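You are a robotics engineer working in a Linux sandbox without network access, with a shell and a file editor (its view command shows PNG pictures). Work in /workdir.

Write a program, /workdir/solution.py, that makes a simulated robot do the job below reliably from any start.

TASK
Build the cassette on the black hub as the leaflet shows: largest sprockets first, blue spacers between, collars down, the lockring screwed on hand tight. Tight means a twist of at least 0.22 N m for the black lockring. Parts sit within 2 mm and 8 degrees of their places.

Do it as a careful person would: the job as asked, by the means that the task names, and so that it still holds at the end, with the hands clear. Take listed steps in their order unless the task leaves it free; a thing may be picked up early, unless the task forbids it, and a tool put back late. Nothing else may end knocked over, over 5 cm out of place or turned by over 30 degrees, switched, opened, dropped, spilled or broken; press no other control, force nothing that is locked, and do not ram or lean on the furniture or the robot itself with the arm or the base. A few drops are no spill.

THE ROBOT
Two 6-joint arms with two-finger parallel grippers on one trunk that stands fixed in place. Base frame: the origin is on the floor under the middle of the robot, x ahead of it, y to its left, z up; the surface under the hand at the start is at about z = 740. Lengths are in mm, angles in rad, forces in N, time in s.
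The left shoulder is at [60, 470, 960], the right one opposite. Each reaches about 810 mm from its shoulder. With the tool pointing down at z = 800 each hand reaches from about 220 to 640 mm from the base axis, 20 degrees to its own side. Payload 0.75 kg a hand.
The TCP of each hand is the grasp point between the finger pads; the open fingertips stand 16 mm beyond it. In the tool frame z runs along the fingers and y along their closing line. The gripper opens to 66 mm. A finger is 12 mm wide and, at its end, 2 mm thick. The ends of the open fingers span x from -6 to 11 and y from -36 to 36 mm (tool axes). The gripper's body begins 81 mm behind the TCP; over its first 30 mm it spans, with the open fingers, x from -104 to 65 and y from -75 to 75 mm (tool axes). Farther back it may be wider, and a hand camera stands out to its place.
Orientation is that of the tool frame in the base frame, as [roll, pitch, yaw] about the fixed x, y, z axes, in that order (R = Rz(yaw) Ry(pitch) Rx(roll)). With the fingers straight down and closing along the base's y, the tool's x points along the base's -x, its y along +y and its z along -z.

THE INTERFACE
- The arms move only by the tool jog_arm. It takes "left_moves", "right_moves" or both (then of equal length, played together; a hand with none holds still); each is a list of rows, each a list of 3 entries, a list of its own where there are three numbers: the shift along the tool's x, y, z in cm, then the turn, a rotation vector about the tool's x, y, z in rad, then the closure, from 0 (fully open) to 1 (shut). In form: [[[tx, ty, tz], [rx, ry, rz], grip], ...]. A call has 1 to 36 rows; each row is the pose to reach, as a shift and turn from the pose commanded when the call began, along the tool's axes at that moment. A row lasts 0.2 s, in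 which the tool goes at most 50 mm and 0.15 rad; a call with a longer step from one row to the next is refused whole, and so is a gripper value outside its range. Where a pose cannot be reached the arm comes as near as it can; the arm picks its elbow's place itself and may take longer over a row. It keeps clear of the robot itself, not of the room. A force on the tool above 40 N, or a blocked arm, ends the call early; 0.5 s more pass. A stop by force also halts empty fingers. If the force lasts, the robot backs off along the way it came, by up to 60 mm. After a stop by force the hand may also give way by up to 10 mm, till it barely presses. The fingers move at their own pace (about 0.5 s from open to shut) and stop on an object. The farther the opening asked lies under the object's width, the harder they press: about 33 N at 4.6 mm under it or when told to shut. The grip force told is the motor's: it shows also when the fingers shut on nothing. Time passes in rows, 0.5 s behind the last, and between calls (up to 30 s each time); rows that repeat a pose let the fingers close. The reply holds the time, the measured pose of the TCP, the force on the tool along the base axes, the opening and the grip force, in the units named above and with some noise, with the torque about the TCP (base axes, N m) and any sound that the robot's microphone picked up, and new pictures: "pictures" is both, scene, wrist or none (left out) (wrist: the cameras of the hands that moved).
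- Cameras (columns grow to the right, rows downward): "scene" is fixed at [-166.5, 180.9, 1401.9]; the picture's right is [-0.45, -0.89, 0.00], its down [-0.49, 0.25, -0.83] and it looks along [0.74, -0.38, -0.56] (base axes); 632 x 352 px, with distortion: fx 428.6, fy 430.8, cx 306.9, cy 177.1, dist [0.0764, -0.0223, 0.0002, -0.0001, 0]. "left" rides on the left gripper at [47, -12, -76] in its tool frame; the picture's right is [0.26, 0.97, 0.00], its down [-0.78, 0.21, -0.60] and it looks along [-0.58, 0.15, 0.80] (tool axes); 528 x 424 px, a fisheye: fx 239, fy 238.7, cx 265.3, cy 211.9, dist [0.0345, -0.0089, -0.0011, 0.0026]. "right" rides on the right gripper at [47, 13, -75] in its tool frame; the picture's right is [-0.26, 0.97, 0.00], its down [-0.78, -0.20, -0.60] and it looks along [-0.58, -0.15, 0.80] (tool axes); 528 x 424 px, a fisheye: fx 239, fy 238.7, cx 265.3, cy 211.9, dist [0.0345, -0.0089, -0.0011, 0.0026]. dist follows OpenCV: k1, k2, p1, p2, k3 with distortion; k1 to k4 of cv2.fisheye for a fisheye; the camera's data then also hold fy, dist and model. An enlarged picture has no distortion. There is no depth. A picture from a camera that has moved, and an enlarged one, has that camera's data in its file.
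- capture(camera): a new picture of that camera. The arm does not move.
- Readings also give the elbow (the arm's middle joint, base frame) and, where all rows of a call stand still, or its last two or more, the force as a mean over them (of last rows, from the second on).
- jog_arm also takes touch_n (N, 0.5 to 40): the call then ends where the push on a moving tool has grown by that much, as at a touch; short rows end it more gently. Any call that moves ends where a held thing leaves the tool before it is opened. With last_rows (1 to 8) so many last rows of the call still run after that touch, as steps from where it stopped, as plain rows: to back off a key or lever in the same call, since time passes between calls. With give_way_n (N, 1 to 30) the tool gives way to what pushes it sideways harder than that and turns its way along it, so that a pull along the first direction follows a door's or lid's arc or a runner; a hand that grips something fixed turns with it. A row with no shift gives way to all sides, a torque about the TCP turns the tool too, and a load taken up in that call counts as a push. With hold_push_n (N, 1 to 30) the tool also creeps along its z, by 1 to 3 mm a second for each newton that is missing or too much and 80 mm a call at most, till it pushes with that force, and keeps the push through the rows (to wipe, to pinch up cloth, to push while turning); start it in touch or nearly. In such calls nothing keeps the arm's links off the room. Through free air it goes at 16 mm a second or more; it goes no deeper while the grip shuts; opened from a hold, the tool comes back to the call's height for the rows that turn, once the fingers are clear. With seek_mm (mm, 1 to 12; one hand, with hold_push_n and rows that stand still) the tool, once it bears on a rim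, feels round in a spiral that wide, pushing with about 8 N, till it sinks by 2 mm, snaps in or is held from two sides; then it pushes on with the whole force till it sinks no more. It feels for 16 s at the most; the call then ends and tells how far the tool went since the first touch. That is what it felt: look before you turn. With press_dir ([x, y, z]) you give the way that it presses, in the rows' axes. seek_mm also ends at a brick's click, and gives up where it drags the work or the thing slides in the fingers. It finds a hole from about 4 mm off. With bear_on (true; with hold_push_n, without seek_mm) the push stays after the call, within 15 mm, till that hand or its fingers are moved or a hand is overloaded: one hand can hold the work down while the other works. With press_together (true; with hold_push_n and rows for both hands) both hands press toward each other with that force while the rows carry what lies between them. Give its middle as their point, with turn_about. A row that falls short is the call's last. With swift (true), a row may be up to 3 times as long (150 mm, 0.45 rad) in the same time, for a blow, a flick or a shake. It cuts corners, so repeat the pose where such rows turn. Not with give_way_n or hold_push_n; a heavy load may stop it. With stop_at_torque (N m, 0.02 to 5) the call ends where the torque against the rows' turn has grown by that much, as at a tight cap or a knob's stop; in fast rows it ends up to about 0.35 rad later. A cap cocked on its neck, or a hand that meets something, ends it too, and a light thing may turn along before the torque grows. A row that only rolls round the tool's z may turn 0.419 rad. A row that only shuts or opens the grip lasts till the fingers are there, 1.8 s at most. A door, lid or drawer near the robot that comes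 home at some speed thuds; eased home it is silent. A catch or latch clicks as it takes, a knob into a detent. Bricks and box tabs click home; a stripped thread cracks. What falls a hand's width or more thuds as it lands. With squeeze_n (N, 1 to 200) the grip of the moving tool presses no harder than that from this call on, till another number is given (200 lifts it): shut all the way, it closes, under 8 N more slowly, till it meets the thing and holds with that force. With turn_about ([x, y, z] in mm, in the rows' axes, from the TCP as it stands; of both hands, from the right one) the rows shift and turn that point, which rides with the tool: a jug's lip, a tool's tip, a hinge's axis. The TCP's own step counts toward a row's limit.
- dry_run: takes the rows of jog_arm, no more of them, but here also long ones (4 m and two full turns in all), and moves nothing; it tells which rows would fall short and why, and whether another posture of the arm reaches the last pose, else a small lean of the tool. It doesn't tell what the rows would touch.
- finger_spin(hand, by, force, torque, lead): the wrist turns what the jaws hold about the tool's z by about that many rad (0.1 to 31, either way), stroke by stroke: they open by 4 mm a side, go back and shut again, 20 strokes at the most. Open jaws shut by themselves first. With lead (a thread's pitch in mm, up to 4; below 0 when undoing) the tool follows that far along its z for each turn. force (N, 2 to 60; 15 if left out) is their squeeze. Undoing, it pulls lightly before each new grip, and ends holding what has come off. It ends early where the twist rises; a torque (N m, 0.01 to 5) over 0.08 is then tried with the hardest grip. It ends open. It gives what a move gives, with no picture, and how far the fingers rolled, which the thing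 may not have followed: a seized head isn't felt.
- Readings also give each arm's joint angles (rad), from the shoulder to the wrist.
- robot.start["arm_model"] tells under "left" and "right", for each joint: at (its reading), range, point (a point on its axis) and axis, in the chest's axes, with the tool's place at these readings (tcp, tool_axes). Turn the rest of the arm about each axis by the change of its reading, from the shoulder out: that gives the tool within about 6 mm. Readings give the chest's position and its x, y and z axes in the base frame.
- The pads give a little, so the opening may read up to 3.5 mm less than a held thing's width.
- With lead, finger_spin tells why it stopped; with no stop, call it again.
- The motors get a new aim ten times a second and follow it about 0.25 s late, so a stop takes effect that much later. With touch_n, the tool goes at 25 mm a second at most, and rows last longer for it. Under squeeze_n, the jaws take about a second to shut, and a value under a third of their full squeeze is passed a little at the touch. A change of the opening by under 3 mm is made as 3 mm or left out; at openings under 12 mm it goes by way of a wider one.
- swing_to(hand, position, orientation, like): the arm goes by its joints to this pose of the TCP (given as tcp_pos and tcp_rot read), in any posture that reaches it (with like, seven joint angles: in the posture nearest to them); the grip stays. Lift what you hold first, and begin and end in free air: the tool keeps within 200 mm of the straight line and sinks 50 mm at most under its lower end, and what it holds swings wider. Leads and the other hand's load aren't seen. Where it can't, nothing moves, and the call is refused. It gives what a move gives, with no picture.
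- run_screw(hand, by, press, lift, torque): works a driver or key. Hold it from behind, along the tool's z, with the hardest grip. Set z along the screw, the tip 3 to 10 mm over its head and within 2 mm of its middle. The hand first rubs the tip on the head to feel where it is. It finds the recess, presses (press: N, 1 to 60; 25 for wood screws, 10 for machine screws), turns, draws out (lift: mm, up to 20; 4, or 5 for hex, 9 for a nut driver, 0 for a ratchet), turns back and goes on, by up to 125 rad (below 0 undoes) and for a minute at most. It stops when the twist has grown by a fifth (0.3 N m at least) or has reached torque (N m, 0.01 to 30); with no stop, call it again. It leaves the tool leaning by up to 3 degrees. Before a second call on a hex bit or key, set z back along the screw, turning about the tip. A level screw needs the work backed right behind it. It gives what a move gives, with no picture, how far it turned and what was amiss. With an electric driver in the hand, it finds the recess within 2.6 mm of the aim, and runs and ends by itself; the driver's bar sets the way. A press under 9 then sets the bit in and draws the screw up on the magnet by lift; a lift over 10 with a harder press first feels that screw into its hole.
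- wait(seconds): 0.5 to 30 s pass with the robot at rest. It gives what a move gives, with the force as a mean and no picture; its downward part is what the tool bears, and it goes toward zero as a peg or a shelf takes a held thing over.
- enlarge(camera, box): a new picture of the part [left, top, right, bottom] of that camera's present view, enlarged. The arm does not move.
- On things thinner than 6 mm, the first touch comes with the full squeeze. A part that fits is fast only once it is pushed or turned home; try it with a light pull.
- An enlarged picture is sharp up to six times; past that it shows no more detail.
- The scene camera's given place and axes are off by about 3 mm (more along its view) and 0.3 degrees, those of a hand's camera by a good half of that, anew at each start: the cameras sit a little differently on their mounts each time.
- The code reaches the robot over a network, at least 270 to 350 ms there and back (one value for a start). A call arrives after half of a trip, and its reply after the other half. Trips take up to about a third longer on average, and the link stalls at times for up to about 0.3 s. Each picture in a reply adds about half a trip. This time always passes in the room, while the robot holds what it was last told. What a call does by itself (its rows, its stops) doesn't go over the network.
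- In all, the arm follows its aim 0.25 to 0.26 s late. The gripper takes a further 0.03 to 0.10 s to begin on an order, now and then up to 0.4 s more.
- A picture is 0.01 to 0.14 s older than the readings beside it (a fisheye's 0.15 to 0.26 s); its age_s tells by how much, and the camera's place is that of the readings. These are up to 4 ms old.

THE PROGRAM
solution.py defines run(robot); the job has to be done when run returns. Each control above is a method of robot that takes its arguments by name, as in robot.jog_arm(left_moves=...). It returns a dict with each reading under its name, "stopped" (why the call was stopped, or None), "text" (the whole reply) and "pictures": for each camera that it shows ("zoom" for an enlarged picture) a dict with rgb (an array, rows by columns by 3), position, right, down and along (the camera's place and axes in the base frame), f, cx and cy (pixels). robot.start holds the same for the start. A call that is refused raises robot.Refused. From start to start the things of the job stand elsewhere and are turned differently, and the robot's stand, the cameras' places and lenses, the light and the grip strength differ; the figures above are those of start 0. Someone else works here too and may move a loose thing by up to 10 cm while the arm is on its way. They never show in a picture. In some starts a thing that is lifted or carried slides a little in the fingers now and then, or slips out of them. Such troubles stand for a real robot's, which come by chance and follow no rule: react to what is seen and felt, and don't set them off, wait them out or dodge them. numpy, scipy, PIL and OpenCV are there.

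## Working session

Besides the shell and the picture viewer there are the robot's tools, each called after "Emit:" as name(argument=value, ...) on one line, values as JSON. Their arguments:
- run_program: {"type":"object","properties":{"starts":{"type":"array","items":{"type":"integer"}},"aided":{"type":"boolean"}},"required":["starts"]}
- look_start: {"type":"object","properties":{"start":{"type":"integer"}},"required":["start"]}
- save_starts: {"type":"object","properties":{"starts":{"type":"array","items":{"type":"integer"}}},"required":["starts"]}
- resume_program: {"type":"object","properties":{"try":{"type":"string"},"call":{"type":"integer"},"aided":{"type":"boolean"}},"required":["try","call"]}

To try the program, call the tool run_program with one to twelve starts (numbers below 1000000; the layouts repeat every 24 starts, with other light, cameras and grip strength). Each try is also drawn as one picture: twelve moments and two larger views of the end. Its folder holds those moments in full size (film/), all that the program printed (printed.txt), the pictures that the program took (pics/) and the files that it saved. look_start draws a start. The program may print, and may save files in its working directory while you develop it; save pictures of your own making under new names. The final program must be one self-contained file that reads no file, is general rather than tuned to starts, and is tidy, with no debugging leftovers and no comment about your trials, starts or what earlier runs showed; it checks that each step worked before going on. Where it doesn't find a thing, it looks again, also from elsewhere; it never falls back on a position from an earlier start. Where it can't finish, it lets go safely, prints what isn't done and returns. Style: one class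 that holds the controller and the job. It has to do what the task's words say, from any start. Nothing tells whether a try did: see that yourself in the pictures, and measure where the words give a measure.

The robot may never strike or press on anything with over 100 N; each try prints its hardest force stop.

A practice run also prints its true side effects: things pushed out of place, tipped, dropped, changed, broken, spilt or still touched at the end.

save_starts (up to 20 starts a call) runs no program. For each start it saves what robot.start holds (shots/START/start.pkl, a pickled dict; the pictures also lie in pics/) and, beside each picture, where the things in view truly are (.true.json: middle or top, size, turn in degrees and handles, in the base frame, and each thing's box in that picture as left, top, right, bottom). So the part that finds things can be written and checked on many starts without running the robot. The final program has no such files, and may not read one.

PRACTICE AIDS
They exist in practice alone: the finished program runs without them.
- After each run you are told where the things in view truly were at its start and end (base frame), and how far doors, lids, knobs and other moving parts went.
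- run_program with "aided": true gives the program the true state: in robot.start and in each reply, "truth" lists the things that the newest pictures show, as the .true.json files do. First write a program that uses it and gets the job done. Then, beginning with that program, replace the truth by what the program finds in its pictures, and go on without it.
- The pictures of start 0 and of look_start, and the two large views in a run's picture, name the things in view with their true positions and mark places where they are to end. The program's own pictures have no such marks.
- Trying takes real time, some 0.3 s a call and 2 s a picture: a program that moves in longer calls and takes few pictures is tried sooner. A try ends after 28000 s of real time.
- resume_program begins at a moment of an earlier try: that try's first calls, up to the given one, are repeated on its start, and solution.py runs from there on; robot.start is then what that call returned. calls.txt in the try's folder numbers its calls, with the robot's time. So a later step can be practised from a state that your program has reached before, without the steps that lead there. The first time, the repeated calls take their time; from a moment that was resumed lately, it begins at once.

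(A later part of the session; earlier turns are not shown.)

```bash
cd /workdir && cat src/m_job.py
```

```text
# ---------------------------------------------------------------- the robot and the job

# How far each joint hangs from its aim at rest, and how far it trails while it moves.
SAG = np.array([0.0, 0.175, 0.11, 0.0, 0.0, 0.0]) * DEG
FRICTION = np.array([0.13, 0.145, 0.09, 0.2, 0.25, 0.2]) * DEG
# Within its friction a joint creeps toward its aim, with these time constants (s).
CREEP = np.array([4.0, 35.0, 6.0, 4.0, 4.0, 4.0])
SHOULDER = np.array([0, 0.1, 0, 0, 0, 0]) * DEG
GOOD_FIT = 0.25  # the share of an outline that a picture has to confirm
STROKE = 55  # degrees that the hand turns to either side when it screws
TIGHT = 0.42  # N m at the wrist at which screwing stops
TIGHT_ENOUGH = 0.29  # N m at the wrist, whose own friction is part of it, for a grip that slips sooner
POOR_GRASP = 0.004  # the score under which a part may be drawn to a better place
BEAR_DOWN = 8.0  # how much lower the soft arm aims to press on a part that it draws
MEETING_POINT = np.array([340.0, -20.0, 930.0])  # where a part changes hands


class CassetteJob:
    """Holds the robot, what is known about the bench and the arms, and the steps of the job.

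    A step that goes wrong raises InterruptedError and is tried again; RuntimeError ends the job."""

    def __init__(self, robot):
        self.robot = robot
        self.reply = robot.start
        self.errors = {hand: ERROR_MEAN.copy() for hand in SIDE}
        self.places = {}
        self.parts = cassette_parts()
        self.hub = None
        self.random = np.random.default_rng(0)
        self.arms = {}
        for hand in SIDE:
            q = read_joints(hand, robot.start)
            mount = inverse(forward(hand, q)) @ picture_pose(robot.start["pictures"][hand])
            self.arms[hand] = Record(q=q, aim=q, offset=np.zeros(6), closure=0.0, mount=mount, load=None, held=None)

    # ------------------------------------------------------------ moving

    def note(self, reply):
        self.reply = reply
        for hand, arm in self.arms.items():
            arm.q = read_joints(hand, reply)
        return reply

    def tool(self, hand):
        return true_tool(hand, self.arms[hand].q, self.errors[hand])

    def joints(self, hand, T):
        q = true_joints(hand, T, self.errors[hand])
        if joint_margin(q) < 0.03:
            raise InterruptedError(f"a pose is out of the {hand} arm's reach")
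        return q

    def opening(self, hand):
        return self.reply[hand + "_opening"]

    def lag_scale(self, hand, q, extra=1.0):
        """Friction and sag at the shoulder and the elbow grow with the weight that they bear."""
        load = self.arms[hand].load
        torques = weight_torques(hand, q, extra * load.mass if load else 0.0)
        return np.r_[1.0, np.maximum(torques, 1.0), 1.0, 1.0, 1.0]

    def resting_aim(self, hand, q):
        return q - SAG * self.lag_scale(hand, q, 1.6) - self.arms[hand].offset

    def leading_aim(self, hand, q, speed):
        """The aim at which the joints pass q at this speed."""
        band = FRICTION * self.lag_scale(hand, q)
        return self.resting_aim(hand, q) + np.clip(CREEP * speed, -band, band)

    def fix_aim(self, hand, aim):
        """Gives the arm an absolute aim, so that later relative rows start from a known one."""
        T, self.arms[hand].aim = forward(hand, aim), aim
        self.note(self.robot.swing_to(hand=hand, position=T[:3, 3].tolist(), like=np.insert(aim, 2, 0).tolist(),
                                      orientation=Rotation.from_matrix(T[:3, :3]).as_euler("xyz").tolist()))

    def play(self, hand, aims, **options):
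        """Sends the arm through these joint aims, with more put between those too far apart for one row.  A stop
        is a trouble, except where the arm is called blocked by nothing while its joints are at their aim."""
        arm = self.arms[hand]
        fine = [aim for a, b in zip([arm.aim] + aims, aims) for aim in in_rows(hand, a, b)]
        for k in range(0, len(fine), 24):
            steps = [inverse(forward(hand, arm.aim)) @ forward(hand, aim) for aim in fine[k:k + 24]]
            rows = [[(step[:3, 3] / 10).tolist(), rotvec(step).tolist(), arm.closure] for step in steps]
            reply = self.note(self.robot.jog_arm(**{hand + "_moves": rows}, **options))
            arm.aim = fine[k:k + 24][-1]
            trouble = reply["stopped"] or next((key for key in reply if "out of reach" in key), None)
            arrived = np.abs(arm.q - arm.aim).max() < 1.5 * DEG
            if trouble:
                self.fix_aim(hand, self.resting_aim(hand, arm.q))
            self.check_loads()
            if trouble and not ("was blocked;" in trouble and arrived):
                raise InterruptedError(trouble)

    def check_loads(self):
        for hand, arm in self.arms.items():
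            part = arm.load
            if part and self.opening(hand) < (arm.width - 3 if part.grasp.kind == "rim" else 0.25):
                arm.load, part.state = None, "lost"
                part.pose = blend(part.pose, self.tool(hand) @ arm.held, 0.3)
                raise InterruptedError(f"the {part.name} left the fingers")
            if part:
                part.pose = self.tool(hand) @ arm.held

    def follow(self, hand, path, rest=True):
        """Makes the joints themselves run through path, a pose a row."""
        arm = self.arms[hand]
        speeds = np.diff([arm.q] + path, axis=0) / 0.2
        aims = [self.leading_aim(hand, q, speed) for q, speed in zip([arm.q] + path, [speeds[0], *speeds])]
        self.play(hand, aims + ([aims[-1], self.resting_aim(hand, path[-1])] if rest else []))

    def swing(self, hand, q):
        """Goes to q along a straight line of the joints, starting and ending gently."""
        start = self.arms[hand].q
        poses = [forward(hand, start + (q - start) * share) for share in np.linspace(0, 1, 9)]
        steps = [inverse(a) @ b for a, b in zip(poses, poses[1:])]
        longest = max(max(np.linalg.norm(s[:3, 3]) / 36, np.linalg.norm(rotvec(s)) / 0.125) for s in steps)
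        count = int(max(8 * longest, np.abs(q - start).max() / 0.14)) + 1
        shares = np.cumsum(np.r_[0.3, 0.7, np.ones(count - 1), 0.6, 0.25, 0.08])
        self.follow(hand, [start + (q - start) * share / shares[-1] for share in shares])

    def glide(self, hand, goal, step, rest=True):
        """Takes the tool straight to goal, by so many mm a row."""
        start = self.tool(hand)
        off = inverse(start) @ goal
        count = int(max(np.linalg.norm(off[:3, 3]), 200 * np.linalg.norm(rotvec(off))) / step) + 1
        self.follow(hand, [self.joints(hand, blend(start, goal, (k + 1) / count)) for k in range(count)], rest)

    def creep(self, hand, goal):
        """One step of feedback on the joint readings toward the joints goal; it learns where the joints hang."""
        arm = self.arms[hand]
        before, band = arm.q, FRICTION * self.lag_scale(hand, goal)
        miss = goal - before
        limit = band * np.where(np.abs(miss) > 0.2 * DEG, 0.95, 0.7)
        lead = np.clip(miss * (CREEP - 1) / 3, -limit, limit)
        self.play(hand, [self.resting_aim(hand, goal) + lead])
        arm.offset += np.r_[1, 0, 1, 1, 1, 1] * 0.15 * np.clip((arm.q - before) * CREEP - miss - lead, -band, band)

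    def settle(self, hand, goal, point, sideways, heights, lift=0.0, tries=12):
        """Creeps till this point of the tool is within sideways mm of where the pose goal puts it, and within
        heights above that.  With lift, the shoulder alone keeps the tool so many mm higher."""
        q, aim = self.joints(hand, goal), carry(goal, point)
        rise = carry(true_tool(hand, q - SHOULDER, self.errors[hand]), point) - aim
        for k in range(tries):
            miss = carry(self.tool(hand), point) - aim
            across = np.linalg.norm(miss - rise * miss[2] / rise[2])
            if across < sideways + 0.025 * k and heights[0] < miss[2] < heights[1]:
                break
            self.creep(hand, q - SHOULDER * lift / rise[2])
        say('    settled', k, across, miss[2])  # dev

    def rest(self, hand):
        self.play(hand, [self.resting_aim(hand, self.arms[hand].q)] * 2)

    def grip(self, hand, width, squeeze=200, down_to=None):
        """Opens or shuts the fingers while the arm rests where it is, or bears down to a pose; returns the opening."""
        arm = self.arms[hand]
        arm.closure = float(np.clip(1 - width / OPEN_WIDTH, 0, 1))
        aim = (self.resting_aim(hand, arm.q) if down_to is None else
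               self.leading_aim(hand, self.joints(hand, down_to), 10 * SHOULDER))
        self.play(hand, [aim] * 3, squeeze_n=squeeze)
        return self.opening(hand)

    # ------------------------------------------------------------ keeping clear of things

    def body(self, hand, q):
        """Balls that cover the arm at the joints q, with its load."""
        arm = self.arms[hand]
        balls = arm_balls(hand, q, self.errors[hand], self.opening(hand))
        if not arm.load:
            return balls
        return np.vstack([balls, part_balls(arm.load, true_tool(hand, q, self.errors[hand]) @ arm.held)])

    def things(self, but=None, hub=True):
        """What stands on the bench: the slabs, the parts, and the hub with what is on it.  Where the part to be
        left out is hard to get at, the margins around them shrink by its slack."""
        balls = [[[*carry(self.hub, (0, 0, -z)), r] for z, r in ((10, 20), (40, 28), (75, 26), (120, 35)) if hub or z > 99]]
        balls += [part_balls(part, part.pose) for part in self.parts if part is not but
                  and (part.state in ("home", "found") or part.state == "fitted" and hub)]
        balls, boxes, slack = np.vstack(balls), bench_boxes(self.places, self.parts), but.slack if but else 0
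        balls[:, 3] -= slack
        boxes[len(KEEP_OUT):, 5:] -= slack
        return Record(balls=balls, boxes=boxes, front=leaflet_front(self.places, self.parts) + slack)

    def obstacles(self, hand):
        return beside(self.things(), self.body(OTHER[hand], self.arms[OTHER[hand]].q))

    def route(self, hand, goal):
        """The stops of a short, low and near way to the joints goal that keeps clear of things."""
        others, start = self.obstacles(hand), self.arms[hand].q
        ends = [clearance(self.body(hand, q), others) - 3 for q in (start, goal)]

        def shortfall(stops, limit):
            path = [a + (b - a) * share for a, b in zip(stops, stops[1:])
                    for share in np.linspace(0, 1, 4 + int(np.abs(b - a).max() / 0.05))]
            lack = 0.0
            for q in self.random.permutation(path):
                wanted = min(20, ends[0] + 50 * np.abs(q - start).max(), ends[1] + 50 * np.abs(q - goal).max())
                lack = max(lack, wanted - clearance(self.body(hand, q), others))
                if lack > limit:
                    break
            return lack

        def clear_of(q, up, back):
            return np.clip(q + np.r_[0, -(up + back) / 550, back / 350, 0, 0, 0], *(JOINT_RANGE + (0.1, -0.1)).T)

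        def effort(stops):
            held = self.arms[hand].held[:3, 3] if self.arms[hand].load else np.zeros(3)
            far, _, high = np.max([carry(forward(hand, a + (b - a) * share), held) for a, b in zip(stops, stops[1:])
                                   for share in np.linspace(0, 1, 5)], 0)
            return far / 50 + high / 100 + (0.3 + np.abs(np.diff(stops, axis=0) * (3, 3, 2, 1, 1, 1)).max(1)).sum()

        middle, park = (start + goal) / 2, self.park_joints(hand)
        vias = [[clear_of(q, up, back) for q in via] for up in (20, 50, 90, 130, 170, 230) for back in (0, 80, 180)
                for via in ([goal], [start], [middle], [start, goal], [start, middle, goal])]
        vias += [[], [park], [clear_of(start, 80, 0), park, clear_of(goal, 80, 0)]]
        ways = sorted(([start] + via + [goal] for via in vias), key=effort)
        best, least = ways[0], np.inf
        for stops in ways:
            lack = shortfall(stops, least)
            if lack < least:
                best, least = stops, lack
            if lack <= 0:
                break
        if least > 0: say('  route lacks', hand, least, len(best), np.array(ends))  # dev
        return best[1:]

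    def travel(self, hand, goal):
        self.arms[hand].offset = np.zeros(6)
        if np.abs(goal - self.arms[hand].q).max() > 0.03:
            for q in self.route(hand, goal):
                self.swing(hand, q)

    @staticmethod
    def park_joints(hand):
        return joints_for(hand, shift(300, -420 * SIDE[hand], 1080) @ POINT_DOWN)

    def park(self, hand):
        self.travel(hand, self.park_joints(hand))

    def ease(self, hand, T, others, opening):
        """Up to 1, how comfortably the arm holds the tool at T; below 0 if it cannot."""
        q = true_joints(hand, T, self.errors[hand])
        if joint_margin(q) < 0.15:
            return -1.0
        room = clearance(np.delete(arm_balls(hand, q, self.errors[hand], opening), FINGER_TIPS, 0), others)
        margin = min(joint_margin(q), JOINT_RANGE[1, 1] - q[1])
        return min(margin / 0.7, np.interp(room, (-23, -8, 0, 15), (-1, 0, 0.03, 1))) * (1 - 0.05 * np.abs(q[3::2]).sum())

    # ------------------------------------------------------------ looking

    def look(self, hand):
        arm = self.arms[hand]
        arm.lens = make_view(self.robot.capture(camera=hand)["pictures"][hand], hand, arm.q)
        return self.placed(arm.lens)

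    def placed(self, view):
        view.T = true_camera(view, self.errors[view.hand])
        mask_fingers(view, [corners for hand in SIDE for corners in finger_corners(self.tool(hand), self.opening(hand))])
        return view

    def zoom(self, hand, point, radius):
        """An enlarged picture of the ball of this radius about point."""
        arm = self.arms[hand]
        T = self.tool(hand) @ nudged(arm.mount, self.errors[hand][14:20])
        sight = unit(point - T[:3, 3])
        across = unit(np.cross(sight, T[:3, 1]))
        ring = level(np.arange(8) * np.pi / 4)[:, :2] @ [across, np.cross(sight, across)]
        pixels = project(arm.lens, point + radius * ring, T)
        size = np.array(arm.lens.rgb.shape[1::-1])
        box = np.r_[np.clip(pixels.min(0), 0, size - 40), np.clip(pixels.max(0), 40, size)]
        picture = self.robot.enlarge(camera=hand, box=[int(round(v)) for v in box])["pictures"]["zoom"]
        return self.placed(make_view(picture, hand, arm.q, arm.lens.balance))

    def camera_joints(self, hand, point, sight, distance, above, step):
        """All joints that put the camera so far from point, looking along sight, with point above the picture's middle."""
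        sight = unit(sight)
        across = unit(np.cross(sight, (0.3, 0.2, 0.1)))
        eye = pose(np.c_[across, np.cross(sight, across), sight], point - distance * sight)
        to_tool = turn((-above, 0, 0)) @ inverse(self.arms[hand].mount)
        options = [true_joints(hand, eye @ turn_z(angle * DEG) @ to_tool, self.errors[hand]) for angle in range(0, 360, step)]
        return [q for q in options if joint_margin(q) > 0.12 and abs(q[3]) < 2]

    def viewpoint(self, hand, point, sights, distance):
        """Joints at which the camera looks at point along one of these sights, the earlier ones preferred."""
        others, now, options = self.obstacles(hand), self.arms[hand].q, []
        for k, sight in enumerate(sights):
            for q in self.camera_joints(hand, point, sight, distance, 22 * DEG, 15):
                room = clearance(self.body(hand, q), others)
                if joint_margin(q) > 0.2 and room > 15:
                    options.append((q, min(joint_margin(q), 0.55) + min(room, 35) / 100 - 0.3 * k / len(sights)
                                    - 0.06 * np.abs(q - now).max()))
        return max(options, key=second, default=(None, 0))[0]

    def aim_camera(self, hand, point, sights, distance):
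        q = self.viewpoint(hand, point, sights, distance)
        if q is None:
            raise InterruptedError(f"the {hand} camera has no room to look")
        self.travel(hand, q)

    @staticmethod
    def slant_sights(hand, point, lean, first=0):
        out = outward(hand, point)
        return [lean * level(out + (first + a) * DEG) - UP for a in (0, 30, -30, 60, -60, 100, -100)]

    # ------------------------------------------------------------ finding the things on the bench

    def overview(self, names):
        """Looks over the bench, from one place after another, till one picture shows these slabs."""
        for x, y, z in ((350, -140, 1080), (400, -60, 1120), (330, -220, 1100), (300, -100, 1150)):
            self.swing("right", self.joints("right", shift(x, y, z) @ POINT_DOWN))
            view = self.look("right")
            places = find_slabs([view])
            if all(name in places for name in names):
                return view, places
        raise InterruptedError("the boards and the hub's foot are not all to be seen")

    def survey(self):
        """Finds the board, the holder and the hub's foot, and calibrates each arm on them."""
        self.swing("left", self.park_joints("left"))
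        view, self.places = self.overview(SLABS)
        views = [view]
        adjust_bench(views, self.places, self.errors, (12, 8, 5, 3))
        for hand, name in (("right", "board"), ("left", "holder")):
            point = np.r_[(self.places["foot"][:2] + self.places[name][:2]) / 2, TABLE_Z]
            out = level(outward(hand, point))
            side = np.cross(UP, out) * SIDE[hand]
            for lean, sideways, distance, roll in ((0.3, 0, 340, 0), (0.5, 0.5, 340, 1.3), (1.1, 0, 340, 0.2),
                                                   (0.5, -0.5, 340, -1.3), (0.15, 0, 300, -2.2)):
                options = self.camera_joints(hand, point, lean * out + sideways * side - UP, distance, 18 * DEG, 6)
                if options:
                    self.swing(hand, min(options, key=lambda q: abs(q[5] - roll) + 0.4 * abs(q[3])))
                    views.append(self.look(hand))
                    align_view(views[-1], self.places)
                    counts = adjust_bench(views, self.places, self.errors, (8, 4, 2.5))
            self.swing(hand, self.park_joints(hand))
            say('survey', hand, [tuple(c.values()) for c in counts])  # dev
            own = [count for view, count in zip(views, counts) if view.hand == hand]
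            if sum(count[name] >= 15 and count["foot"] >= 8 for count in own) < 3:
                raise InterruptedError(f"the pictures of the {name} do not agree")
        for name in ("board", "holder"):
            self.put_slab(name, self.places[name])

    def put_slab(self, name, place):
        self.places[name] = place
        for part in self.parts:
            if part.slab == name and part.state == "home":
                part.pose = slab_pose(place) @ part.home

    def find_slab(self, name):
        """Looks for a slab that is no longer where it was."""
        for hand in SIDE:
            self.park(hand)
        view, places = self.overview([name])
        old = self.places[name]
        place = np.r_[places[name][:2], old[2] + wrap(places[name][2] - old[2], np.pi)]
        self.put_slab(name, fit_slab(view, name, place))
        say('slab', name, self.places[name] - old)  # dev

    def find_hub(self):
        """Measures the top of the freehub and the direction of its ribs."""
        self.hub = slab_pose(self.places["foot"]) @ shift(0, 0, HUB_HEIGHT)
        top = self.hub[:3, 3]
        rounds, ribs = hub_outlines()
        for first in (0, 40, -40):
            self.aim_camera("right", top, self.slant_sights("right", top, 0.75, first), 150)
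            view = self.zoom("right", top - 10 * UP, 36)
            T = match(view, rounds, deeper(view, self.hub, np.arange(-9, 9.1, 1.5)), 10)
            T = match(view, ribs, [T @ turn_z(k * DEG) for k in range(-20, 20, 2)], 0.4)
            T, share = refine([view], np.vstack([rounds, ribs]), T, [2, 2, 2, 0, 0, 0.05])
            say('hub', T[:3, 3], (inverse(self.hub) @ T)[:3, 3], rotvec(inverse(self.hub) @ T) / DEG, share)  # dev
            if share > 0.45:
                self.hub = T
                return
        raise InterruptedError("the freehub is not to be seen over its foot")

    def see_hub(self, view, covers):
        """The hub's pose as this view shows it behind these covers and the parts on it, and how well it fits."""
        view.covers = covers + [part_cover(part, part.pose) for part in self.parts if part.state == "fitted"][-3:]
        outline = np.vstack(hub_outlines())
        T = match(view, outline, deeper(view, self.hub, np.arange(-6, 6.1, 2)), 9)
        return refine([view], outline, T, [2, 2, 2, 0.001, 0.001, 0.001])
```

```bash
cd /workdir && sed -n 1,330p src/n_job.py
```

```text
    # ------------------------------------------------------------ searching for a part

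    def look_from(self, point, sights, distance):
        """The hand whose camera can look at point along one of its sights, and its joints; the other hand parks."""
        for hand in sorted(SIDE, key=lambda hand: np.linalg.norm(point - shoulder(hand))):
            self.park(OTHER[hand])
            q = self.viewpoint(hand, point, sights(hand), distance)
            if q is not None:
                return hand, q
        return None, None

    def sightings(self, part):
        """Views and poses that may show the part: on the hub and all over the bench, each place from three sides."""
        last, top = part.pose[:3, 3], self.hub[:3, 3]
        cells = [np.array([x, y, TABLE_Z + 5.0]) for x, y in product((-70, 0, 70), repeat=2)]
        stations = [(*last[:2], 0)] + list(product((300, 470, 640), range(-540, 301, 200), [0]))
        areas = [([top - 20 * UP], 190)] + [([station + cell for cell in cells], 270) for station in stations]
        visits = [(np.linalg.norm((np.mean(points, 0) - last)[:2]) + 70 * k, points, distance, lean, first)
                  for points, distance in areas for k, (lean, first) in enumerate(((0.3, 0), (0.7, -70), (0.7, 70)))]
        for _, points, distance, lean, first in sorted(visits, key=lambda visit: visit[0]):
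            middle = np.mean(points, 0)
            hand, q = self.look_from(middle, lambda hand: self.slant_sights(hand, middle, lean, first)
                                     + self.slant_sights(hand, middle, lean + 0.4), distance)
            for point in sorted(points, key=lambda point: np.linalg.norm(point - last)) if hand else []:
                self.park(OTHER[hand])
                self.travel(hand, q)
                view = self.zoom(hand, point + 15 * UP, part.radius + 50)
                for other in self.parts:
                    if other is not part and other.state in ("home", "found"):
                        mask_part(view, other)
                T, share = spot(view, part, point, 45)
                say('  spot', point, T[:3, 3], T[:3, 2], share)  # dev
                keep(view, 'spot', part, T if share > 0.2 else None)  # dev
                if share > GOOD_FIT - 0.04:
                    yield view, T

    def confirm(self, part, first_view, T):
        """The part's pose in a nearer picture from another side, or None if that does not show it."""
        centre, normal = T[:3, 3], T[:3, 2]
        before = unit(centre - first_view.T[:3, 3])
        sights = [unit(lean * level(a * DEG) - UP) for lean in (0.3, 0.65, 1.1) for a in range(0, 360, 30)]
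        sights = sorted((sight for sight in sights if sight @ before < 0.93 and abs(sight @ normal) > 0.45),
                        key=lambda sight: abs(abs(sight @ normal) - 0.85) + 0.5 * sight[2])
        hand, q = self.look_from(centre, lambda hand: sights, 180)
        if hand is None:
            return T
        self.travel(hand, q)
        view = self.zoom(hand, centre, part.radius + 16)
        plate = T @ shift(0, 0, front_plate(part, (view.T[:3, 3] - centre) @ normal)[1])
        T, share = max((close_in(view, part, guess) for guess in (plate, mirrored(first_view, plate))), key=second)
        say('  confirm', T[:3, 3], T[:3, 2], share)  # dev
        keep(view, 'confirm', part, T)  # dev
        return T if share > GOOD_FIT + 0.05 else None

    def search(self, part):
        """Finds a part that was dropped or moved."""
        for view, rough in self.sightings(part):
            T = self.confirm(part, view, rough)
            if T is None:
                continue
            part.state, part.pose = "found", T
            on_hub = inverse(self.hub) @ T
            if (np.linalg.norm(on_hub[:2, 3]) < 4 and on_hub[2, 2] > 0.995
                    and on_hub[2, 3] - part.height / 2 < max(-3, part.bottom + 2)):
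                self.count_as_fitted(part, 40 * DEG * round(np.arctan2(on_hub[1, 0], on_hub[0, 0]) / (40 * DEG)))
            return
        raise RuntimeError(f"the {part.name} is nowhere to be seen")

    # ------------------------------------------------------------ picking a part up

    def best_heading(self, part, T):
        """The turn about the hub, in steps of one spline, that suits the grasp T best, with its ease."""
        others, opening = self.things(part, hub=False), 10 if part.hand == "left" else 2 * part.radius
        turns = [(a, self.ease(part.hand, self.hub @ shift(0, 0, -5) @ turn_z(a) @ T, others, opening))
                 for a in np.arange(0, 360, 40 if part.teeth else 10) * DEG]
        above = shift(0, 0, self.hover_gap(part) + 12 + part.height / 2)
        return max(((a, ease) for a, ease in turns if ease > 0 and joint_margin(
            true_joints(part.hand, self.hub @ above @ turn_z(a) @ T, self.errors[part.hand])) > 0.08),
            key=second, default=(0.0, -1.0))

    def best_grasp(self, part, where, hand, grasps, others, least=0.0):
        """The grasp that suits the hand best, both with the part at where and at the hub, and its score."""
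        best, detour = None, 0.1 if hand == part.hand else 0.2
        for grasp in grasps:
            T, own = where @ grasp.T, grasp.own and hand == part.hand
            worth = grasp.worth * 0.3 ** sum(alike(T, U, 25) for U in part.tried)
            if worth * (1.2 if own else detour) <= least:
                continue
            here = self.ease(hand, T, others, grasp.spread)
            if worth * here * (1.2 if own else detour) <= least:
                continue
            tips = finger_points(T @ pose(p=2.2 * grasp.press * unit(grasp.back)), (grasp.width, grasp.spread))
            here = min(here, self.ease(hand, T @ pose(p=grasp.back), others, grasp.spread),
                       clearance(tips, others) / 2.5)
            score = worth * here * detour
            if own and worth * here * 1.2 > least:
                grasp.at_hub = grasp.at_hub or self.best_heading(part, grasp.T)[1]
                score = max(score, worth * (min(here, grasp.at_hub) + 0.2 * here * grasp.at_hub))
            if score > least:
                best, least = grasp, score
                grasp.here = here  # dev
        return best, least

    def look_close(self, part, hand, grasp):
        """Measures the part from beside the place where the fingers start toward it.  False if it is not there."""
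        ready, others = part.pose @ grasp.T @ pose(p=grasp.back), self.obstacles(hand)
        poses = [ready, ready @ shift(15, 0, -15)]
        if grasp.kind == "face":
            poses = [ready @ shift(0, SIDE[hand] * y, -back) for y in (90, -110, 60, -80) for back in (0, 30)]
        eases = [min(0.4, *(self.ease(hand, U, others, grasp.spread) for U in (T, blend(T, ready, 0.5))),
                     *(clearance(finger_points(blend(T, ready, share), [grasp.spread]), others) / 25
                       for share in (0, 0.3, 0.6))) - 0.03 * k for k, T in enumerate(poses)]
        for k in np.argsort(eases)[::-1][:2]:
            if eases[k] < -0.2 and grasp.kind == "face":
                break
            self.travel(hand, self.joints(hand, poses[k]))
            view = self.zoom(hand, part.pose[:3, 3], part.radius + 12)
            guesses = [part.pose]
            if part.state == "held":
                held = self.arms[OTHER[hand]].held
                guesses += [part.pose @ inverse(held) @ pivoted(held, a * DEG) for a in range(-45, 46, 10)]
            guesses = [T for guess in guesses for T in deeper(view, guess, (0, -5, 5, -10, 10))]
            tilt = 0.05 if part.state != "home" else 0.002 if part.slab == "board" else 0.01
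            found, share = either_side(view, part, *find_part(view, part, guesses, 13, 20, [2, 2, 2, tilt, tilt]))
            say('  close', (inverse(part.pose) @ found)[:3, 3], rotvec(inverse(part.pose) @ found) / DEG, share)  # dev
            keep(view, 'close', part, found)  # dev
            if share > GOOD_FIT:
                if part.state == "home":
                    self.put_slab(part.slab, self.places[part.slab] + np.r_[(found - part.pose)[:2, 3], 0])
                if part.state == "held":
                    self.arms[OTHER[hand]].held = inverse(self.tool(OTHER[hand])) @ found
                part.pose = found
                return True
        return False

    def reach(self, hand, goal, grasp):
        """Moves the tool to goal along the grasp's way in."""
        tips = (0, 0, FINGER_END)
        self.glide(hand, goal @ pose(p=grasp.back), 12)
        self.glide(hand, goal @ pose(p=(3 + grasp.press) * unit(grasp.back)), 4)
        if grasp.press:
            self.settle(hand, goal, tips, 0.7, (3, 7), 5)
        self.settle(hand, goal, tips, 0.7, (-2, 2) if grasp.kind == "face" else (-0.6, 0.6))

    def take(self, part, hand, planned, others):
        """Moves the open fingers onto the part, near the pose planned, and shuts them."""
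        near = [grasp for grasp in part.grasps if alike(part.pose @ grasp.T, planned, 25)]
        arm, grasp = self.arms[hand], self.best_grasp(part, part.pose, hand, near, others)[0]
        if grasp is None:
            raise InterruptedError(f"there is no room to grip the {part.name} as planned")
        say('  take', hand, grasp.kind, grasp.own, grasp.press, grasp.worth, grasp.here, grasp.at_hub)  # dev
        goal = part.pose @ grasp.T
        part.tried.append(goal)
        if abs(self.opening(hand) - grasp.spread) > 3:
            self.grip(hand, grasp.spread)
        self.reach(hand, goal, grasp)
        opening = self.grip(hand, 0, down_to=goal if grasp.press else None)
        say('  gripped', opening, self.reply[hand + '_gripper_force'], (inverse(goal) @ self.tool(hand))[:3, 3], self.reply[hand + '_ft_force'])  # dev
        if not 0.6 * grasp.width - 0.8 < opening < grasp.width + 4:
            self.let_go(hand, grasp.spread, grasp.back)
            raise InterruptedError(f"the fingers missed the {part.name}")
        arm.load, arm.held, arm.width = part, inverse(self.tool(hand)) @ part.pose, opening
        part.state, part.holder, part.grasp, part.tries, part.slack = "held", hand, grasp, 0, 0
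        if grasp.own and hand == part.hand:
            part.tried = []

    def let_go(self, hand, opening, back):
        self.arms[hand].load = None
        self.grip(hand, opening)
        self.glide(hand, self.tool(hand) @ pose(p=back), 4)

    def best_hand(self, part, where, grasps, least=0.0):
        """The hand and the grasp that suit the part best where it rests, and their score."""
        best = None, None
        for hand in (part.hand, OTHER[part.hand]):
            grasp, least = self.best_grasp(part, where, hand, grasps, self.things(part), least)
            best = (hand, grasp) if grasp else best
        return *best, least

    def drag_steps(self, part, least):
        """Free shifts of the part to where its grasp scores over least or, if that is little, toward an arm."""
        others, steps = self.things(part), []
        allowed = overlap(part, part.pose, others) + 6
        for way, length in product(level(np.arange(0, 360, 20) * DEG), (25, 50, 80)):
            path = [pose(p=share * length * way) @ part.pose for share in np.linspace(0, 1, 7)]
            if all(overlap(part, T, others) < allowed for T in path):
                score = min(self.best_hand(part, levelled(path[-1]), part.grasps[::5], least)[2], 5 * POOR_GRASP)
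                before, after = (min(np.linalg.norm(T[:3, 3] - shoulder(hand)) for hand in SIDE) for T in path[::6])
                if score > least or least < POOR_GRASP / 4 and before - after > 10:
                    steps.append((length * way, score * (1 - length / 300) + 1e-6 * (before - after)))
        return [step for step, _ in sorted(steps, key=second, reverse=True)]

    def plan_drag(self, part, least):
        """The hand, the hook and the part's shift for the best of these shifts that an arm can make."""
        others = self.things(part)

        def score(hand, hook, step, floor=0.0):
            pull = pose(p=step + hook.play * unit(step))
            return self.best_grasp(part, pull @ part.pose, hand, [hook], others, floor)[1]

        options = [(score(hand, hook, np.zeros(3)), hand, hook) for hand in SIDE for hook in hooks(part, hand)]
        options = sorted((option for option in options if option[0] > 0), key=lambda option: -option[0])[:150]
        for step in self.drag_steps(part, least):
            best, most = None, 0.0
            for at_start, hand, hook in options:
                if at_start > most and all(score(hand, hook, share * step, most) > most for share in (1, 0.33, 0.67)):
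                    best = hand, hook, step
                    most = min(score(hand, hook, share * step) for share in (1, 0, 0.33, 0.67))
            if best:
                return best
        return None

    def drag(self, part, hand, hook, step):
        """Draws the part over the bench with the shut fingers."""
        say('  drag', hand, hook.play, hook.worth, (part.pose @ hook.T)[:3, 2], (part.pose @ hook.T)[:3, 0], step)  # dev
        self.park(OTHER[hand])
        self.grip(hand, 36)
        planned = part.pose
        seen, part.state = self.look_close(part, hand, hook), "lost"
        if seen:
            goal = pose(p=(part.pose - planned)[:3, 3]) @ planned @ hook.T
            self.grip(hand, 0)
            self.reach(hand, goal, hook)
            self.glide(hand, pose(p=-BEAR_DOWN * UP) @ goal, 2, rest=False)
            self.glide(hand, pose(p=step + hook.play * unit(step) - BEAR_DOWN * UP) @ goal, 3)
            say('  dragged', (self.tool(hand) - pose(p=step) @ goal)[:3, 3], self.reply[hand + '_ft_force'])  # dev
            part.pose = pose(p=step) @ part.pose
            self.lift(hand, 30)

    def fetch(self, part):
        """Picks the part up from where it rests."""
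        part.tries += 1
        for looked_again in (False, True):
            hand, grasp, score = self.best_hand(part, part.pose, part.grasps)
            awkward = grasp is None or score < POOR_GRASP and part.tries % 3
            plan = awkward and part.state == "found" and self.plan_drag(part, 2 * score)
            if plan:
                self.drag(part, *plan)
                raise InterruptedError(f"the {part.name} lay where it could not be gripped")
            if grasp is None:
                part.state, part.slack = "lost", min(part.slack + 3, 9)
                raise InterruptedError(f"there is no room to grip the {part.name}")
            say('  grasp', hand, grasp.kind, grasp.own, grasp.press, grasp.worth, grasp.here, grasp.at_hub, score * 100)  # dev
            planned = part.pose @ grasp.T
            part.tried.append(planned)
            self.park(OTHER[hand])
            self.grip(hand, grasp.spread)
            seen = self.look_close(part, hand, grasp)
            part.tried.pop()
            if seen:
                break
            if looked_again or part.state == "found":
                part.state = "lost"
                raise InterruptedError(f"the {part.name} is not in its place")
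            self.find_slab(part.slab)
        rise = 30 if part.state == "home" and part.slab == "board" else 55
        self.take(part, hand, planned, self.things(part))
        self.lift(hand, rise)

    def lift(self, hand, rise):
        """Raises the tool, and draws it in as far as the arm's reach asks."""
        inward = -level(outward(hand, self.tool(hand)[:3, 3]))
        goals = [pose(p=rise * UP + step * inward) @ self.tool(hand) for step in (0, 10, 25)]
        self.glide(hand, max(goals, key=lambda T: min(0.1, joint_margin(true_joints(hand, T, self.errors[hand])))), 6)

    # ------------------------------------------------------------ changing hands

    def can_slide(self, part):
        """Whether the part is held so that it can be slid on the hub."""
        tool = inverse(self.arms[part.holder].held)
        tips = carry(tool, [(x, 0, FINGER_END) for x in np.linspace(*FINGER_EDGES, 5)])
        bore_free = part.hand == "right" or np.linalg.norm(tips[:, :2], axis=1).min() > 19
        return part.holder == part.hand and part.grasp.own and bore_free and self.best_heading(part, tool)[1] > 0

    def beside_hand(self, part, hand, q):
        return beside(self.things(), arm_balls(hand, q, self.errors[hand], self.opening(hand)))

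    def hand_over(self, part):
        """Passes the part to the other hand, in the air between the arms."""
        giver, taker = part.holder, OTHER[part.holder]
        arm, given, things = self.arms[giver], part.grasp, self.things()
        grasps = [grasp for grasp in part.grasps if grasp.own and taker == part.hand or grasp.kind == "face"]
        plan, score = None, 0.0
        for R in Rotation.random(500, self.random).as_matrix():
            T = pose(R, MEETING_POINT) @ inverse(arm.held)
            if self.ease(giver, T, things, self.opening(giver)) > 0.55:
                q = self.joints(giver, T)
                grasp, score = self.best_grasp(part, T @ arm.held, taker, grasps, self.beside_hand(part, giver, q), score)
                plan, score = ((q, grasp), 1.1 * score) if grasp else (plan, score)
        if plan is None:
            raise InterruptedError(f"the {part.name} cannot change hands")
        q, grasp = plan
        say('  meeting', taker, grasp.kind, grasp.own, grasp.worth, grasp.here, grasp.at_hub, score, q / DEG)  # dev
        self.park(taker)
        self.grip(taker, grasp.spread)
        self.travel(giver, q)
        self.rest(giver)
        planned = part.pose @ grasp.T
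        if not self.look_close(part, taker, grasp):
            raise InterruptedError(f"the {part.name} is not to be seen in the fingers")
        self.take(part, taker, planned, self.beside_hand(part, giver, arm.q))
        self.let_go(giver, given.spread, given.back)
        self.park(giver)

    def put_down(self, part):
        """Lays the held part on a free place of the bench, as flat as the grasp allows."""
        hand, things, options = part.holder, self.things(), []
        tool = inverse(self.arms[hand].held)
        for R in Rotation.random(3000, self.random).as_matrix():
            height = part.radius * np.hypot(*R[2, :2]) + part.height / 2
            T = pose(R, (self.random.uniform(270, 420), self.random.uniform(-350, 250), TABLE_Z + height + 1))
            if (self.ease(hand, T @ tool, things, self.opening(hand)) > 0.4
                    and clearance(part_balls(part, shift(0, 0, 25) @ T) + (0, 0, 0, 15), things) > 0):
                options.append((T @ tool, -height))
        if not options:
            raise RuntimeError(f"there is no room to put the {part.name} down")
        goal = max(options, key=second)[0]
        self.park(OTHER[hand])
        self.travel(hand, self.joints(hand, shift(0, 0, 25) @ goal))
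        self.glide(hand, goal, 2)
        part.state = "lost"
        self.let_go(hand, part.grasp.spread, part.grasp.back)

    # ------------------------------------------------------------ sliding a part on

    @staticmethod
    def hover_gap(part):
        """How far over the hub's top the held part leaves the camera a view of it."""
        return 30 if part.kind == "lockring" else 14
```

```bash
cd /workdir && sed -n 331,641p src/n_job.py
```

```text
    def over_hub(self, part, gap):
        """The tool's pose that holds the part in line with the splines, its underside gap mm over the hub's top."""
        return part.target @ shift(0, 0, gap + part.height / 2) @ inverse(self.arms[part.hand].held)

    def offset(self, part):
        """Where the middle of the held part's underside is, from the hub's top."""
        return carry(inverse(part.target) @ self.tool(part.hand) @ self.arms[part.hand].held, (0, 0, -part.height / 2))

    def measure_held(self, part, reach):
        """Finds the held part and the hub in one picture of the right camera."""
        arm, tool = self.arms[part.hand], self.tool(part.hand)
        guess = tool @ arm.held
        centre = guess[:3, 3] - (14 if part.kind == "lockring" else 4) * UP
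        view = self.zoom("right", centre, max(part.radius + 5 + reach / 2, 34))
        view.covers = [hub_cover(self.hub)]
        T, share = find_part(view, part, deeper(view, guess, (-2, 0, 2)), reach, 4, [2, 2, 2, 0.01, 0.01])
        if share < 0.4 or part.teeth and reach > 5:
            say('    wide', share)  # dev
            pivots = [0] if part.hand == "left" else range(-20, 21, 10)
            guesses = [U for a in pivots for U in deeper(view, tool @ pivoted(arm.held, a * DEG), (-5, 0, 5))]
            T, share = max((T, share), find_part(view, part, guesses, 15, 20, [3, 3, 3, 0.05, 0.05]), key=second)
        hub, hub_share = self.see_hub(view, [part_cover(part, T)])
        keep(view, 'held', part, T, hub)  # dev
        say('  held', (inverse(guess) @ T)[:3, 3], rotvec(inverse(guess) @ T) / DEG, share, 'hub', hub[:3, 3] - self.hub[:3, 3], hub_share)  # dev
        if share < GOOD_FIT:
            raise InterruptedError(f"the {part.name} is not to be seen in the fingers")
        arm.held = inverse(tool) @ T
        before = part.target @ turn_z(-part.heading)
        seen = hub_share > (0.3 if np.linalg.norm((hub - before)[:3, 3]) < 1.5 else 0.5)
        hub = hub if seen else before
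        part.heading += 40 * DEG * round(rotvec(inverse(part.target) @ T)[2] / (40 * DEG))
        part.target = hub @ turn_z(part.heading)
        say('       off', self.offset(part), rotvec(inverse(part.target) @ T) / DEG)  # dev
        return seen

    def bring(self, part):
        """Carries the part over the hub and measures both."""
        hand, gap = part.hand, self.hover_gap(part)
        self.park(OTHER[hand])
        for first in (0, 90):
            part.heading = self.best_heading(part, inverse(self.arms[hand].held))[0]
            part.target = self.hub @ turn_z(part.heading)
            self.travel(hand, self.joints(hand, self.over_hub(part, gap + 12)))
            self.glide(hand, self.over_hub(part, gap), 3)
            if hand == "left":
                top = self.hub[:3, 3]
                self.aim_camera("right", top + 5 * UP, [-UP] + self.slant_sights("right", top, 0.15, first), 150)
            if self.measure_held(part, 10):
                return
        raise InterruptedError("the freehub is not to be seen")

    def line_up(self, part):
        hand, middle = part.hand, self.arms[part.hand].held[:3, 3]
        self.glide(hand, self.over_hub(part, 8), 2)
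        self.settle(hand, self.over_hub(part, 0), middle, 0.8, (2, 9), 5, 6)
        self.rest(hand)
        self.measure_held(part, 3)
        self.settle(hand, self.over_hub(part, -0.5), middle, 0.3, (0.5, 6), 3, 18)

    def press(self, part, depth, shifts):
        """Lowers the part by the shoulder alone till it would be depth mm deep, through these (x, y, twist) shifts."""
        hand, held = part.hand, self.arms[part.hand].held
        touch = self.over_hub(part, -0.5)
        higher = true_tool(hand, self.joints(hand, touch) - SHOULDER, self.errors[hand])
        sink = SHOULDER / (higher @ held - touch @ held)[2, 3]
        start, aims = -self.offset(part)[2], []
        for k, (x, y, twist) in enumerate(shifts):
            T = part.target @ shift(x, y, part.height / 2 - 0.5) @ turn_z(twist) @ inverse(held)
            q = self.joints(hand, T) + sink * (min(start + k + 1, depth) - 0.5)
            aims.append(self.leading_aim(hand, q, SHOULDER * 10))
        self.play(hand, aims)
        say('  pressed', self.offset(part), self.reply[hand + '_ft_force'], self.opening(hand))  # dev

    def release_level(self, part):
        """How deep the held part's underside can go before the fingers meet the parts below."""
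        if part.hand == "left":
            return part.release
        tips = carry(inverse(self.arms["right"].held), [(x, 0, FINGER_END) for x in FINGER_EDGES])
        return part.bottom + max(0.0, -part.height / 2 - tips[:, 2].min())

    def entered(self, part):
        """Whether the held part is past the chamfers at the top of the hub."""
        return self.offset(part)[2] < max(-3.0, self.release_level(part) + 1.0)

    def enter(self, part):
        """Presses the part onto the splines, with small circles if it does not go by itself."""
        self.press(part, 8, [(0, 0, 0)] * 12)
        centre, angles = np.zeros(2), np.arange(1, 13) * np.pi / 5
        fade = np.minimum(1, np.arange(11, -1, -1) / 2)
        for radius in (1.0, 1.5, 2.0):
            if self.entered(part):
                break
            centre = 0.7 * centre - 2 * self.offset(part)[:2]
            circle_shifts = centre + radius * fade[:, None] * level(angles)[:, :2]
            self.press(part, 8, np.c_[circle_shifts, fade * radius * DEG * np.sin(2 * angles)])
        self.measure_held(part, 3)
        upright = part.target[:3, 2] @ (self.tool(part.hand) @ self.arms[part.hand].held)[:3, 2] > np.cos(6 * DEG)
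        return self.entered(part) and upright and np.linalg.norm(self.offset(part)[:2]) < 1.5

    def lower(self, part):
        """Takes the part down the splines as far as the fingers can go, or till it binds."""
        floor = self.release_level(part) + 0.5
        while self.offset(part)[2] > floor + 1:
            goal = max(floor, self.offset(part)[2] - 9)
            self.glide(part.hand, self.over_hub(part, goal), 1.5, rest=False)
            say('  lowered', goal, self.offset(part), self.reply[part.hand + '_ft_force'])  # dev
            if goal == floor or self.offset(part)[2] > goal + 4:
                break

    def slide_on(self, part):
        hand = part.hand
        self.bring(part)
        mark(self, 'brought ' + part.name)  # dev
        if not self.can_slide(part):
            raise InterruptedError(f"the {part.name} has slid in the fingers")
        for _ in range(3):
            self.line_up(part)
            if self.enter(part):
                break
        else:
            raise InterruptedError(f"the {part.name} does not go onto the hub")
        self.lower(part)
        depth, width = self.offset(part)[2], self.opening(hand)
        self.count_as_fitted(part, part.heading)
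        if hand == "left":
            self.let_go(hand, width + 8, (72 - part.grip) * BACKWARD)
        else:
            self.arms[hand].load = None
            self.grip(hand, width + 12)
            self.glide(hand, shift(0, 0, 14 - depth) @ self.tool(hand), 4)

    def count_as_fitted(self, part, heading):
        part.state, part.pose = "fitted", self.hub @ turn_z(heading) @ shift(0, 0, part.bottom + part.height / 2)

    def height_over_seat(self, part):
        """How far the highest side of the part on the hub is above its seat; None if the part cannot be made out."""
        top = self.hub[:3, 3]
        view = self.zoom("right", top + part.bottom * UP / 2, max(part.radius + 8, 38))
        hub, hub_share = self.see_hub(view, [])
        hub = hub if hub_share > 0.45 else self.hub
        view.covers = [hub_cover(hub)]
        seat = hub @ inverse(self.hub) @ part.pose
        guesses = [shift(0, 0, z) @ seat for z in np.arange(-1, 2 - part.bottom)]
        T, share = find_part(view, part, guesses, 0.3, 1, [0.4, 0.4, 2, 0.05, 0.05])
        keep(view, 'seat', part, T, hub)  # dev
        off = inverse(seat) @ T
        say('  seat', off[:3, 3], rotvec(off) / DEG, share, 'hub', hub[:3, 3] - self.hub[:3, 3], hub_share)  # dev
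        return off[2, 3] + 17 * np.linalg.norm(rotvec(off)[:2]) if share > 0.2 else None

    def push_down(self, part):
        """Pushes the part to its seat with the fingertips astride the hub."""
        top = self.hub[:3, 3]
        astride = pose(p=top) @ turn_z(outward("right", top)) @ pinch(14, 0, 0)
        self.park("left")
        self.grip("right", 39)
        self.travel("right", self.joints("right", shift(0, 0, 25) @ astride))
        self.glide("right", shift(0, 0, 8) @ astride, 3)
        self.settle("right", shift(0, 0, 6) @ astride, (0, 0, FINGER_END), 0.5, (-1, 3))
        self.glide("right", shift(0, 0, part.bottom + part.height - 4) @ astride, 1)
        self.glide("right", shift(0, 0, 4) @ self.tool("right"), 2)
        self.grip("right", 52)
        self.glide("right", shift(0, 0, 14) @ astride, 4)

    def check_seat(self, part):
        """Makes sure that the part is on the hub and all the way down."""
        top = self.hub[:3, 3]
        for attempt, first in enumerate((0, 50, -50, 0)):
            if attempt or part.hand == "left":
                self.park("left")
                self.aim_camera("right", top - 10 * UP, self.slant_sights("right", top, 0.6, first), 150)
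            height = self.height_over_seat(part)
            if height is not None and -2 < height < (4.5 if part.kind == "spacer" else 1.5):
                return
            if height is not None and height > 0 and attempt in (1, 2):
                self.push_down(part)
        part.state = "lost"
        raise InterruptedError(f"the {part.name} is not on its seat")

    # ------------------------------------------------------------ screwing the lockring on

    def see_lockring(self, ring):
        """Measures the lockring on the hub; returns the height of its middle over the top of the freehub."""
        view = self.zoom("right", ring.pose[:3, 3], 30)
        T, share = find_part(view, ring, deeper(view, ring.pose, (-2, 0, 2)), 5, 0, [2, 2, 2, 0.01, 0.01])
        keep(view, 'ring', ring, T)  # dev
        say('  ring', (inverse(self.hub) @ T)[:3, 3], T[:3, 2], share)  # dev
        if share < GOOD_FIT:
            ring.state = "lost"
            raise InterruptedError("the lockring is not to be seen on the hub")
        ring.pose = T
        return T[2, 3] - self.hub[2, 3]

    def round_lockring(self, ring, angle, lift=0.0):
        """The tool across the lockring's head, turned by angle degrees from the way that the arm points."""
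        middle = ring.pose[:3, 3]
        return pose(p=middle + lift * UP) @ turn_z(outward("right", middle) + angle * DEG) @ pinch(14, 6.0, 2.1)

    def sweep(self, ring, start, end, lift, rest=True):
        """Turns the tool about the hub's axis; returns the twist that the wrist then feels (N m)."""
        angles = np.linspace(start, end, int(abs(end - start) / 7) + 2)[1:]
        self.follow("right", [self.joints("right", self.round_lockring(ring, a, lift)) for a in angles], rest)
        return -np.dot(self.reply["right_moment"], self.tool("right")[:3, 2])

    def tighten(self, ring):
        """Runs the lockring down with a light grip, which slips at the end, then twists it home with a firm one."""
        if np.linalg.norm(self.tool("right")[:2, 3] - ring.pose[:2, 3]) > 15 or self.opening("right") < 45:
            self.park("left")
            self.grip("right", 52)
            self.travel("right", self.joints("right", self.round_lockring(ring, 0, 25)))
        self.glide("right", self.round_lockring(ring, 0), 3)
        self.sweep(ring, 0, STROKE, 0)
        heights, lift, firm = [], 0.0, False
        for stroke in range(24):
            if stroke % 3 == 0 or firm:
                heights.append(self.see_lockring(ring))
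            if stroke > 8 and heights[-1] > max(heights[0] - 0.7, 3.2):
                ring.state = "found"
                raise InterruptedError("the lockring's thread has not taken")
            lift += 0.6 * (self.round_lockring(ring, STROKE) - self.tool("right"))[2, 3]
            self.settle("right", self.round_lockring(ring, STROKE), (0, 0, FINGER_END), 1.5, (-1.2, 1.5))
            if abs(self.grip("right", 0, 200 if firm else 20) - 2 * ring.radius + 1) > 2.5:
                raise InterruptedError("the fingers missed the lockring")
            angle, twists = STROKE, [0.0]
            while angle > -STROKE and twists[-1] < TIGHT:
                step = 4 if firm else 2 * STROKE
                twists.append(self.sweep(ring, angle, angle - step, lift - 1.5, rest=False))
                angle -= step
            say('  stroke', stroke, firm, np.array(twists), self.reply['right_ft_force'][2], self.reply['right_gripper_force'])  # dev
            self.grip("right", 52)
            if firm and (twists[-1] >= TIGHT or np.sort(twists)[-3] >= TIGHT_ENOUGH):
                self.glide("right", self.round_lockring(ring, angle, 20), 4)
                if self.see_lockring(ring) > 3.2:
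                    raise RuntimeError("the lockring is tight before it is down")
                return
            self.sweep(ring, angle, STROKE, lift)
            firm = twists[-1] > 0.17 or heights[-1] < 1.6
        raise InterruptedError("the lockring does not get tight")

    # ------------------------------------------------------------ the job

    def mount(self, part):
        """Takes one part from whatever state it is in to its place."""
        if part.state == "held":
            part.tries += 1
            if part.tries > 2:
                self.put_down(part)
        if part.state == "lost":
            self.search(part)
        if part.state in ("home", "found"):
            self.fetch(part)
        for _ in range(3):
            if part.state == "held" and not self.can_slide(part):
                self.hand_over(part)
        if part.state == "held":
            self.slide_on(part)
        if part.kind == "lockring":
            self.tighten(part)
        else:
            self.check_seat(part)
        mark(self, 'done ' + part.name)  # dev

    def back_off(self):
        """Frees the hands after a trouble: an empty one opens and draws back, one that holds a part lifts it."""
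        for hand, arm in sorted(self.arms.items(), key=lambda item: item[1].load is not None):
            if arm.load:
                self.lift(hand, 15 + max(0.0, 10 - carry(inverse(self.hub), arm.load.pose[:3, 3])[2])
                          * (np.linalg.norm((arm.load.pose - self.hub)[:2, 3]) < 20))
            elif self.tool(hand)[2, 3] < 1000:
                self.let_go(hand, max(self.opening(hand) + 12 * (arm.closure == 1), 12), 30 * BACKWARD)

    def insist(self, attempts, step, *arguments):
        for attempt in range(attempts):
            try:
                if attempt:
                    with suppress(InterruptedError):
                        self.back_off()
                return step(*arguments)
            except (InterruptedError, self.robot.Refused) as trouble:
                print("Trouble:", trouble)
                say("TROUBLE", trouble)  # dev
                reason = trouble
        raise RuntimeError(reason)

    def clear_hands(self):
        for hand, arm in self.arms.items():
            if arm.load:
                self.put_down(arm.load)
            self.park(hand)

    def build(self):
        done = 0
        try:
            for hand in SIDE:
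                self.fix_aim(hand, self.arms[hand].q)
            self.insist(4, self.survey)
            self.insist(4, self.find_hub)
            mark(self, 'surveyed')  # dev
            for part in self.parts:
                self.insist(20, self.mount, part)
                done += 1
            print("The cassette is built and its lockring is tight.")
        except RuntimeError as reason:
            print(f"Not done, because {reason}. Still to fit:", ", ".join(part.name for part in self.parts[done:]))
        if self.hub is not None:
            with suppress(RuntimeError):
                self.insist(3, self.clear_hands)


def run(robot):
    CassetteJob(robot).build()
```

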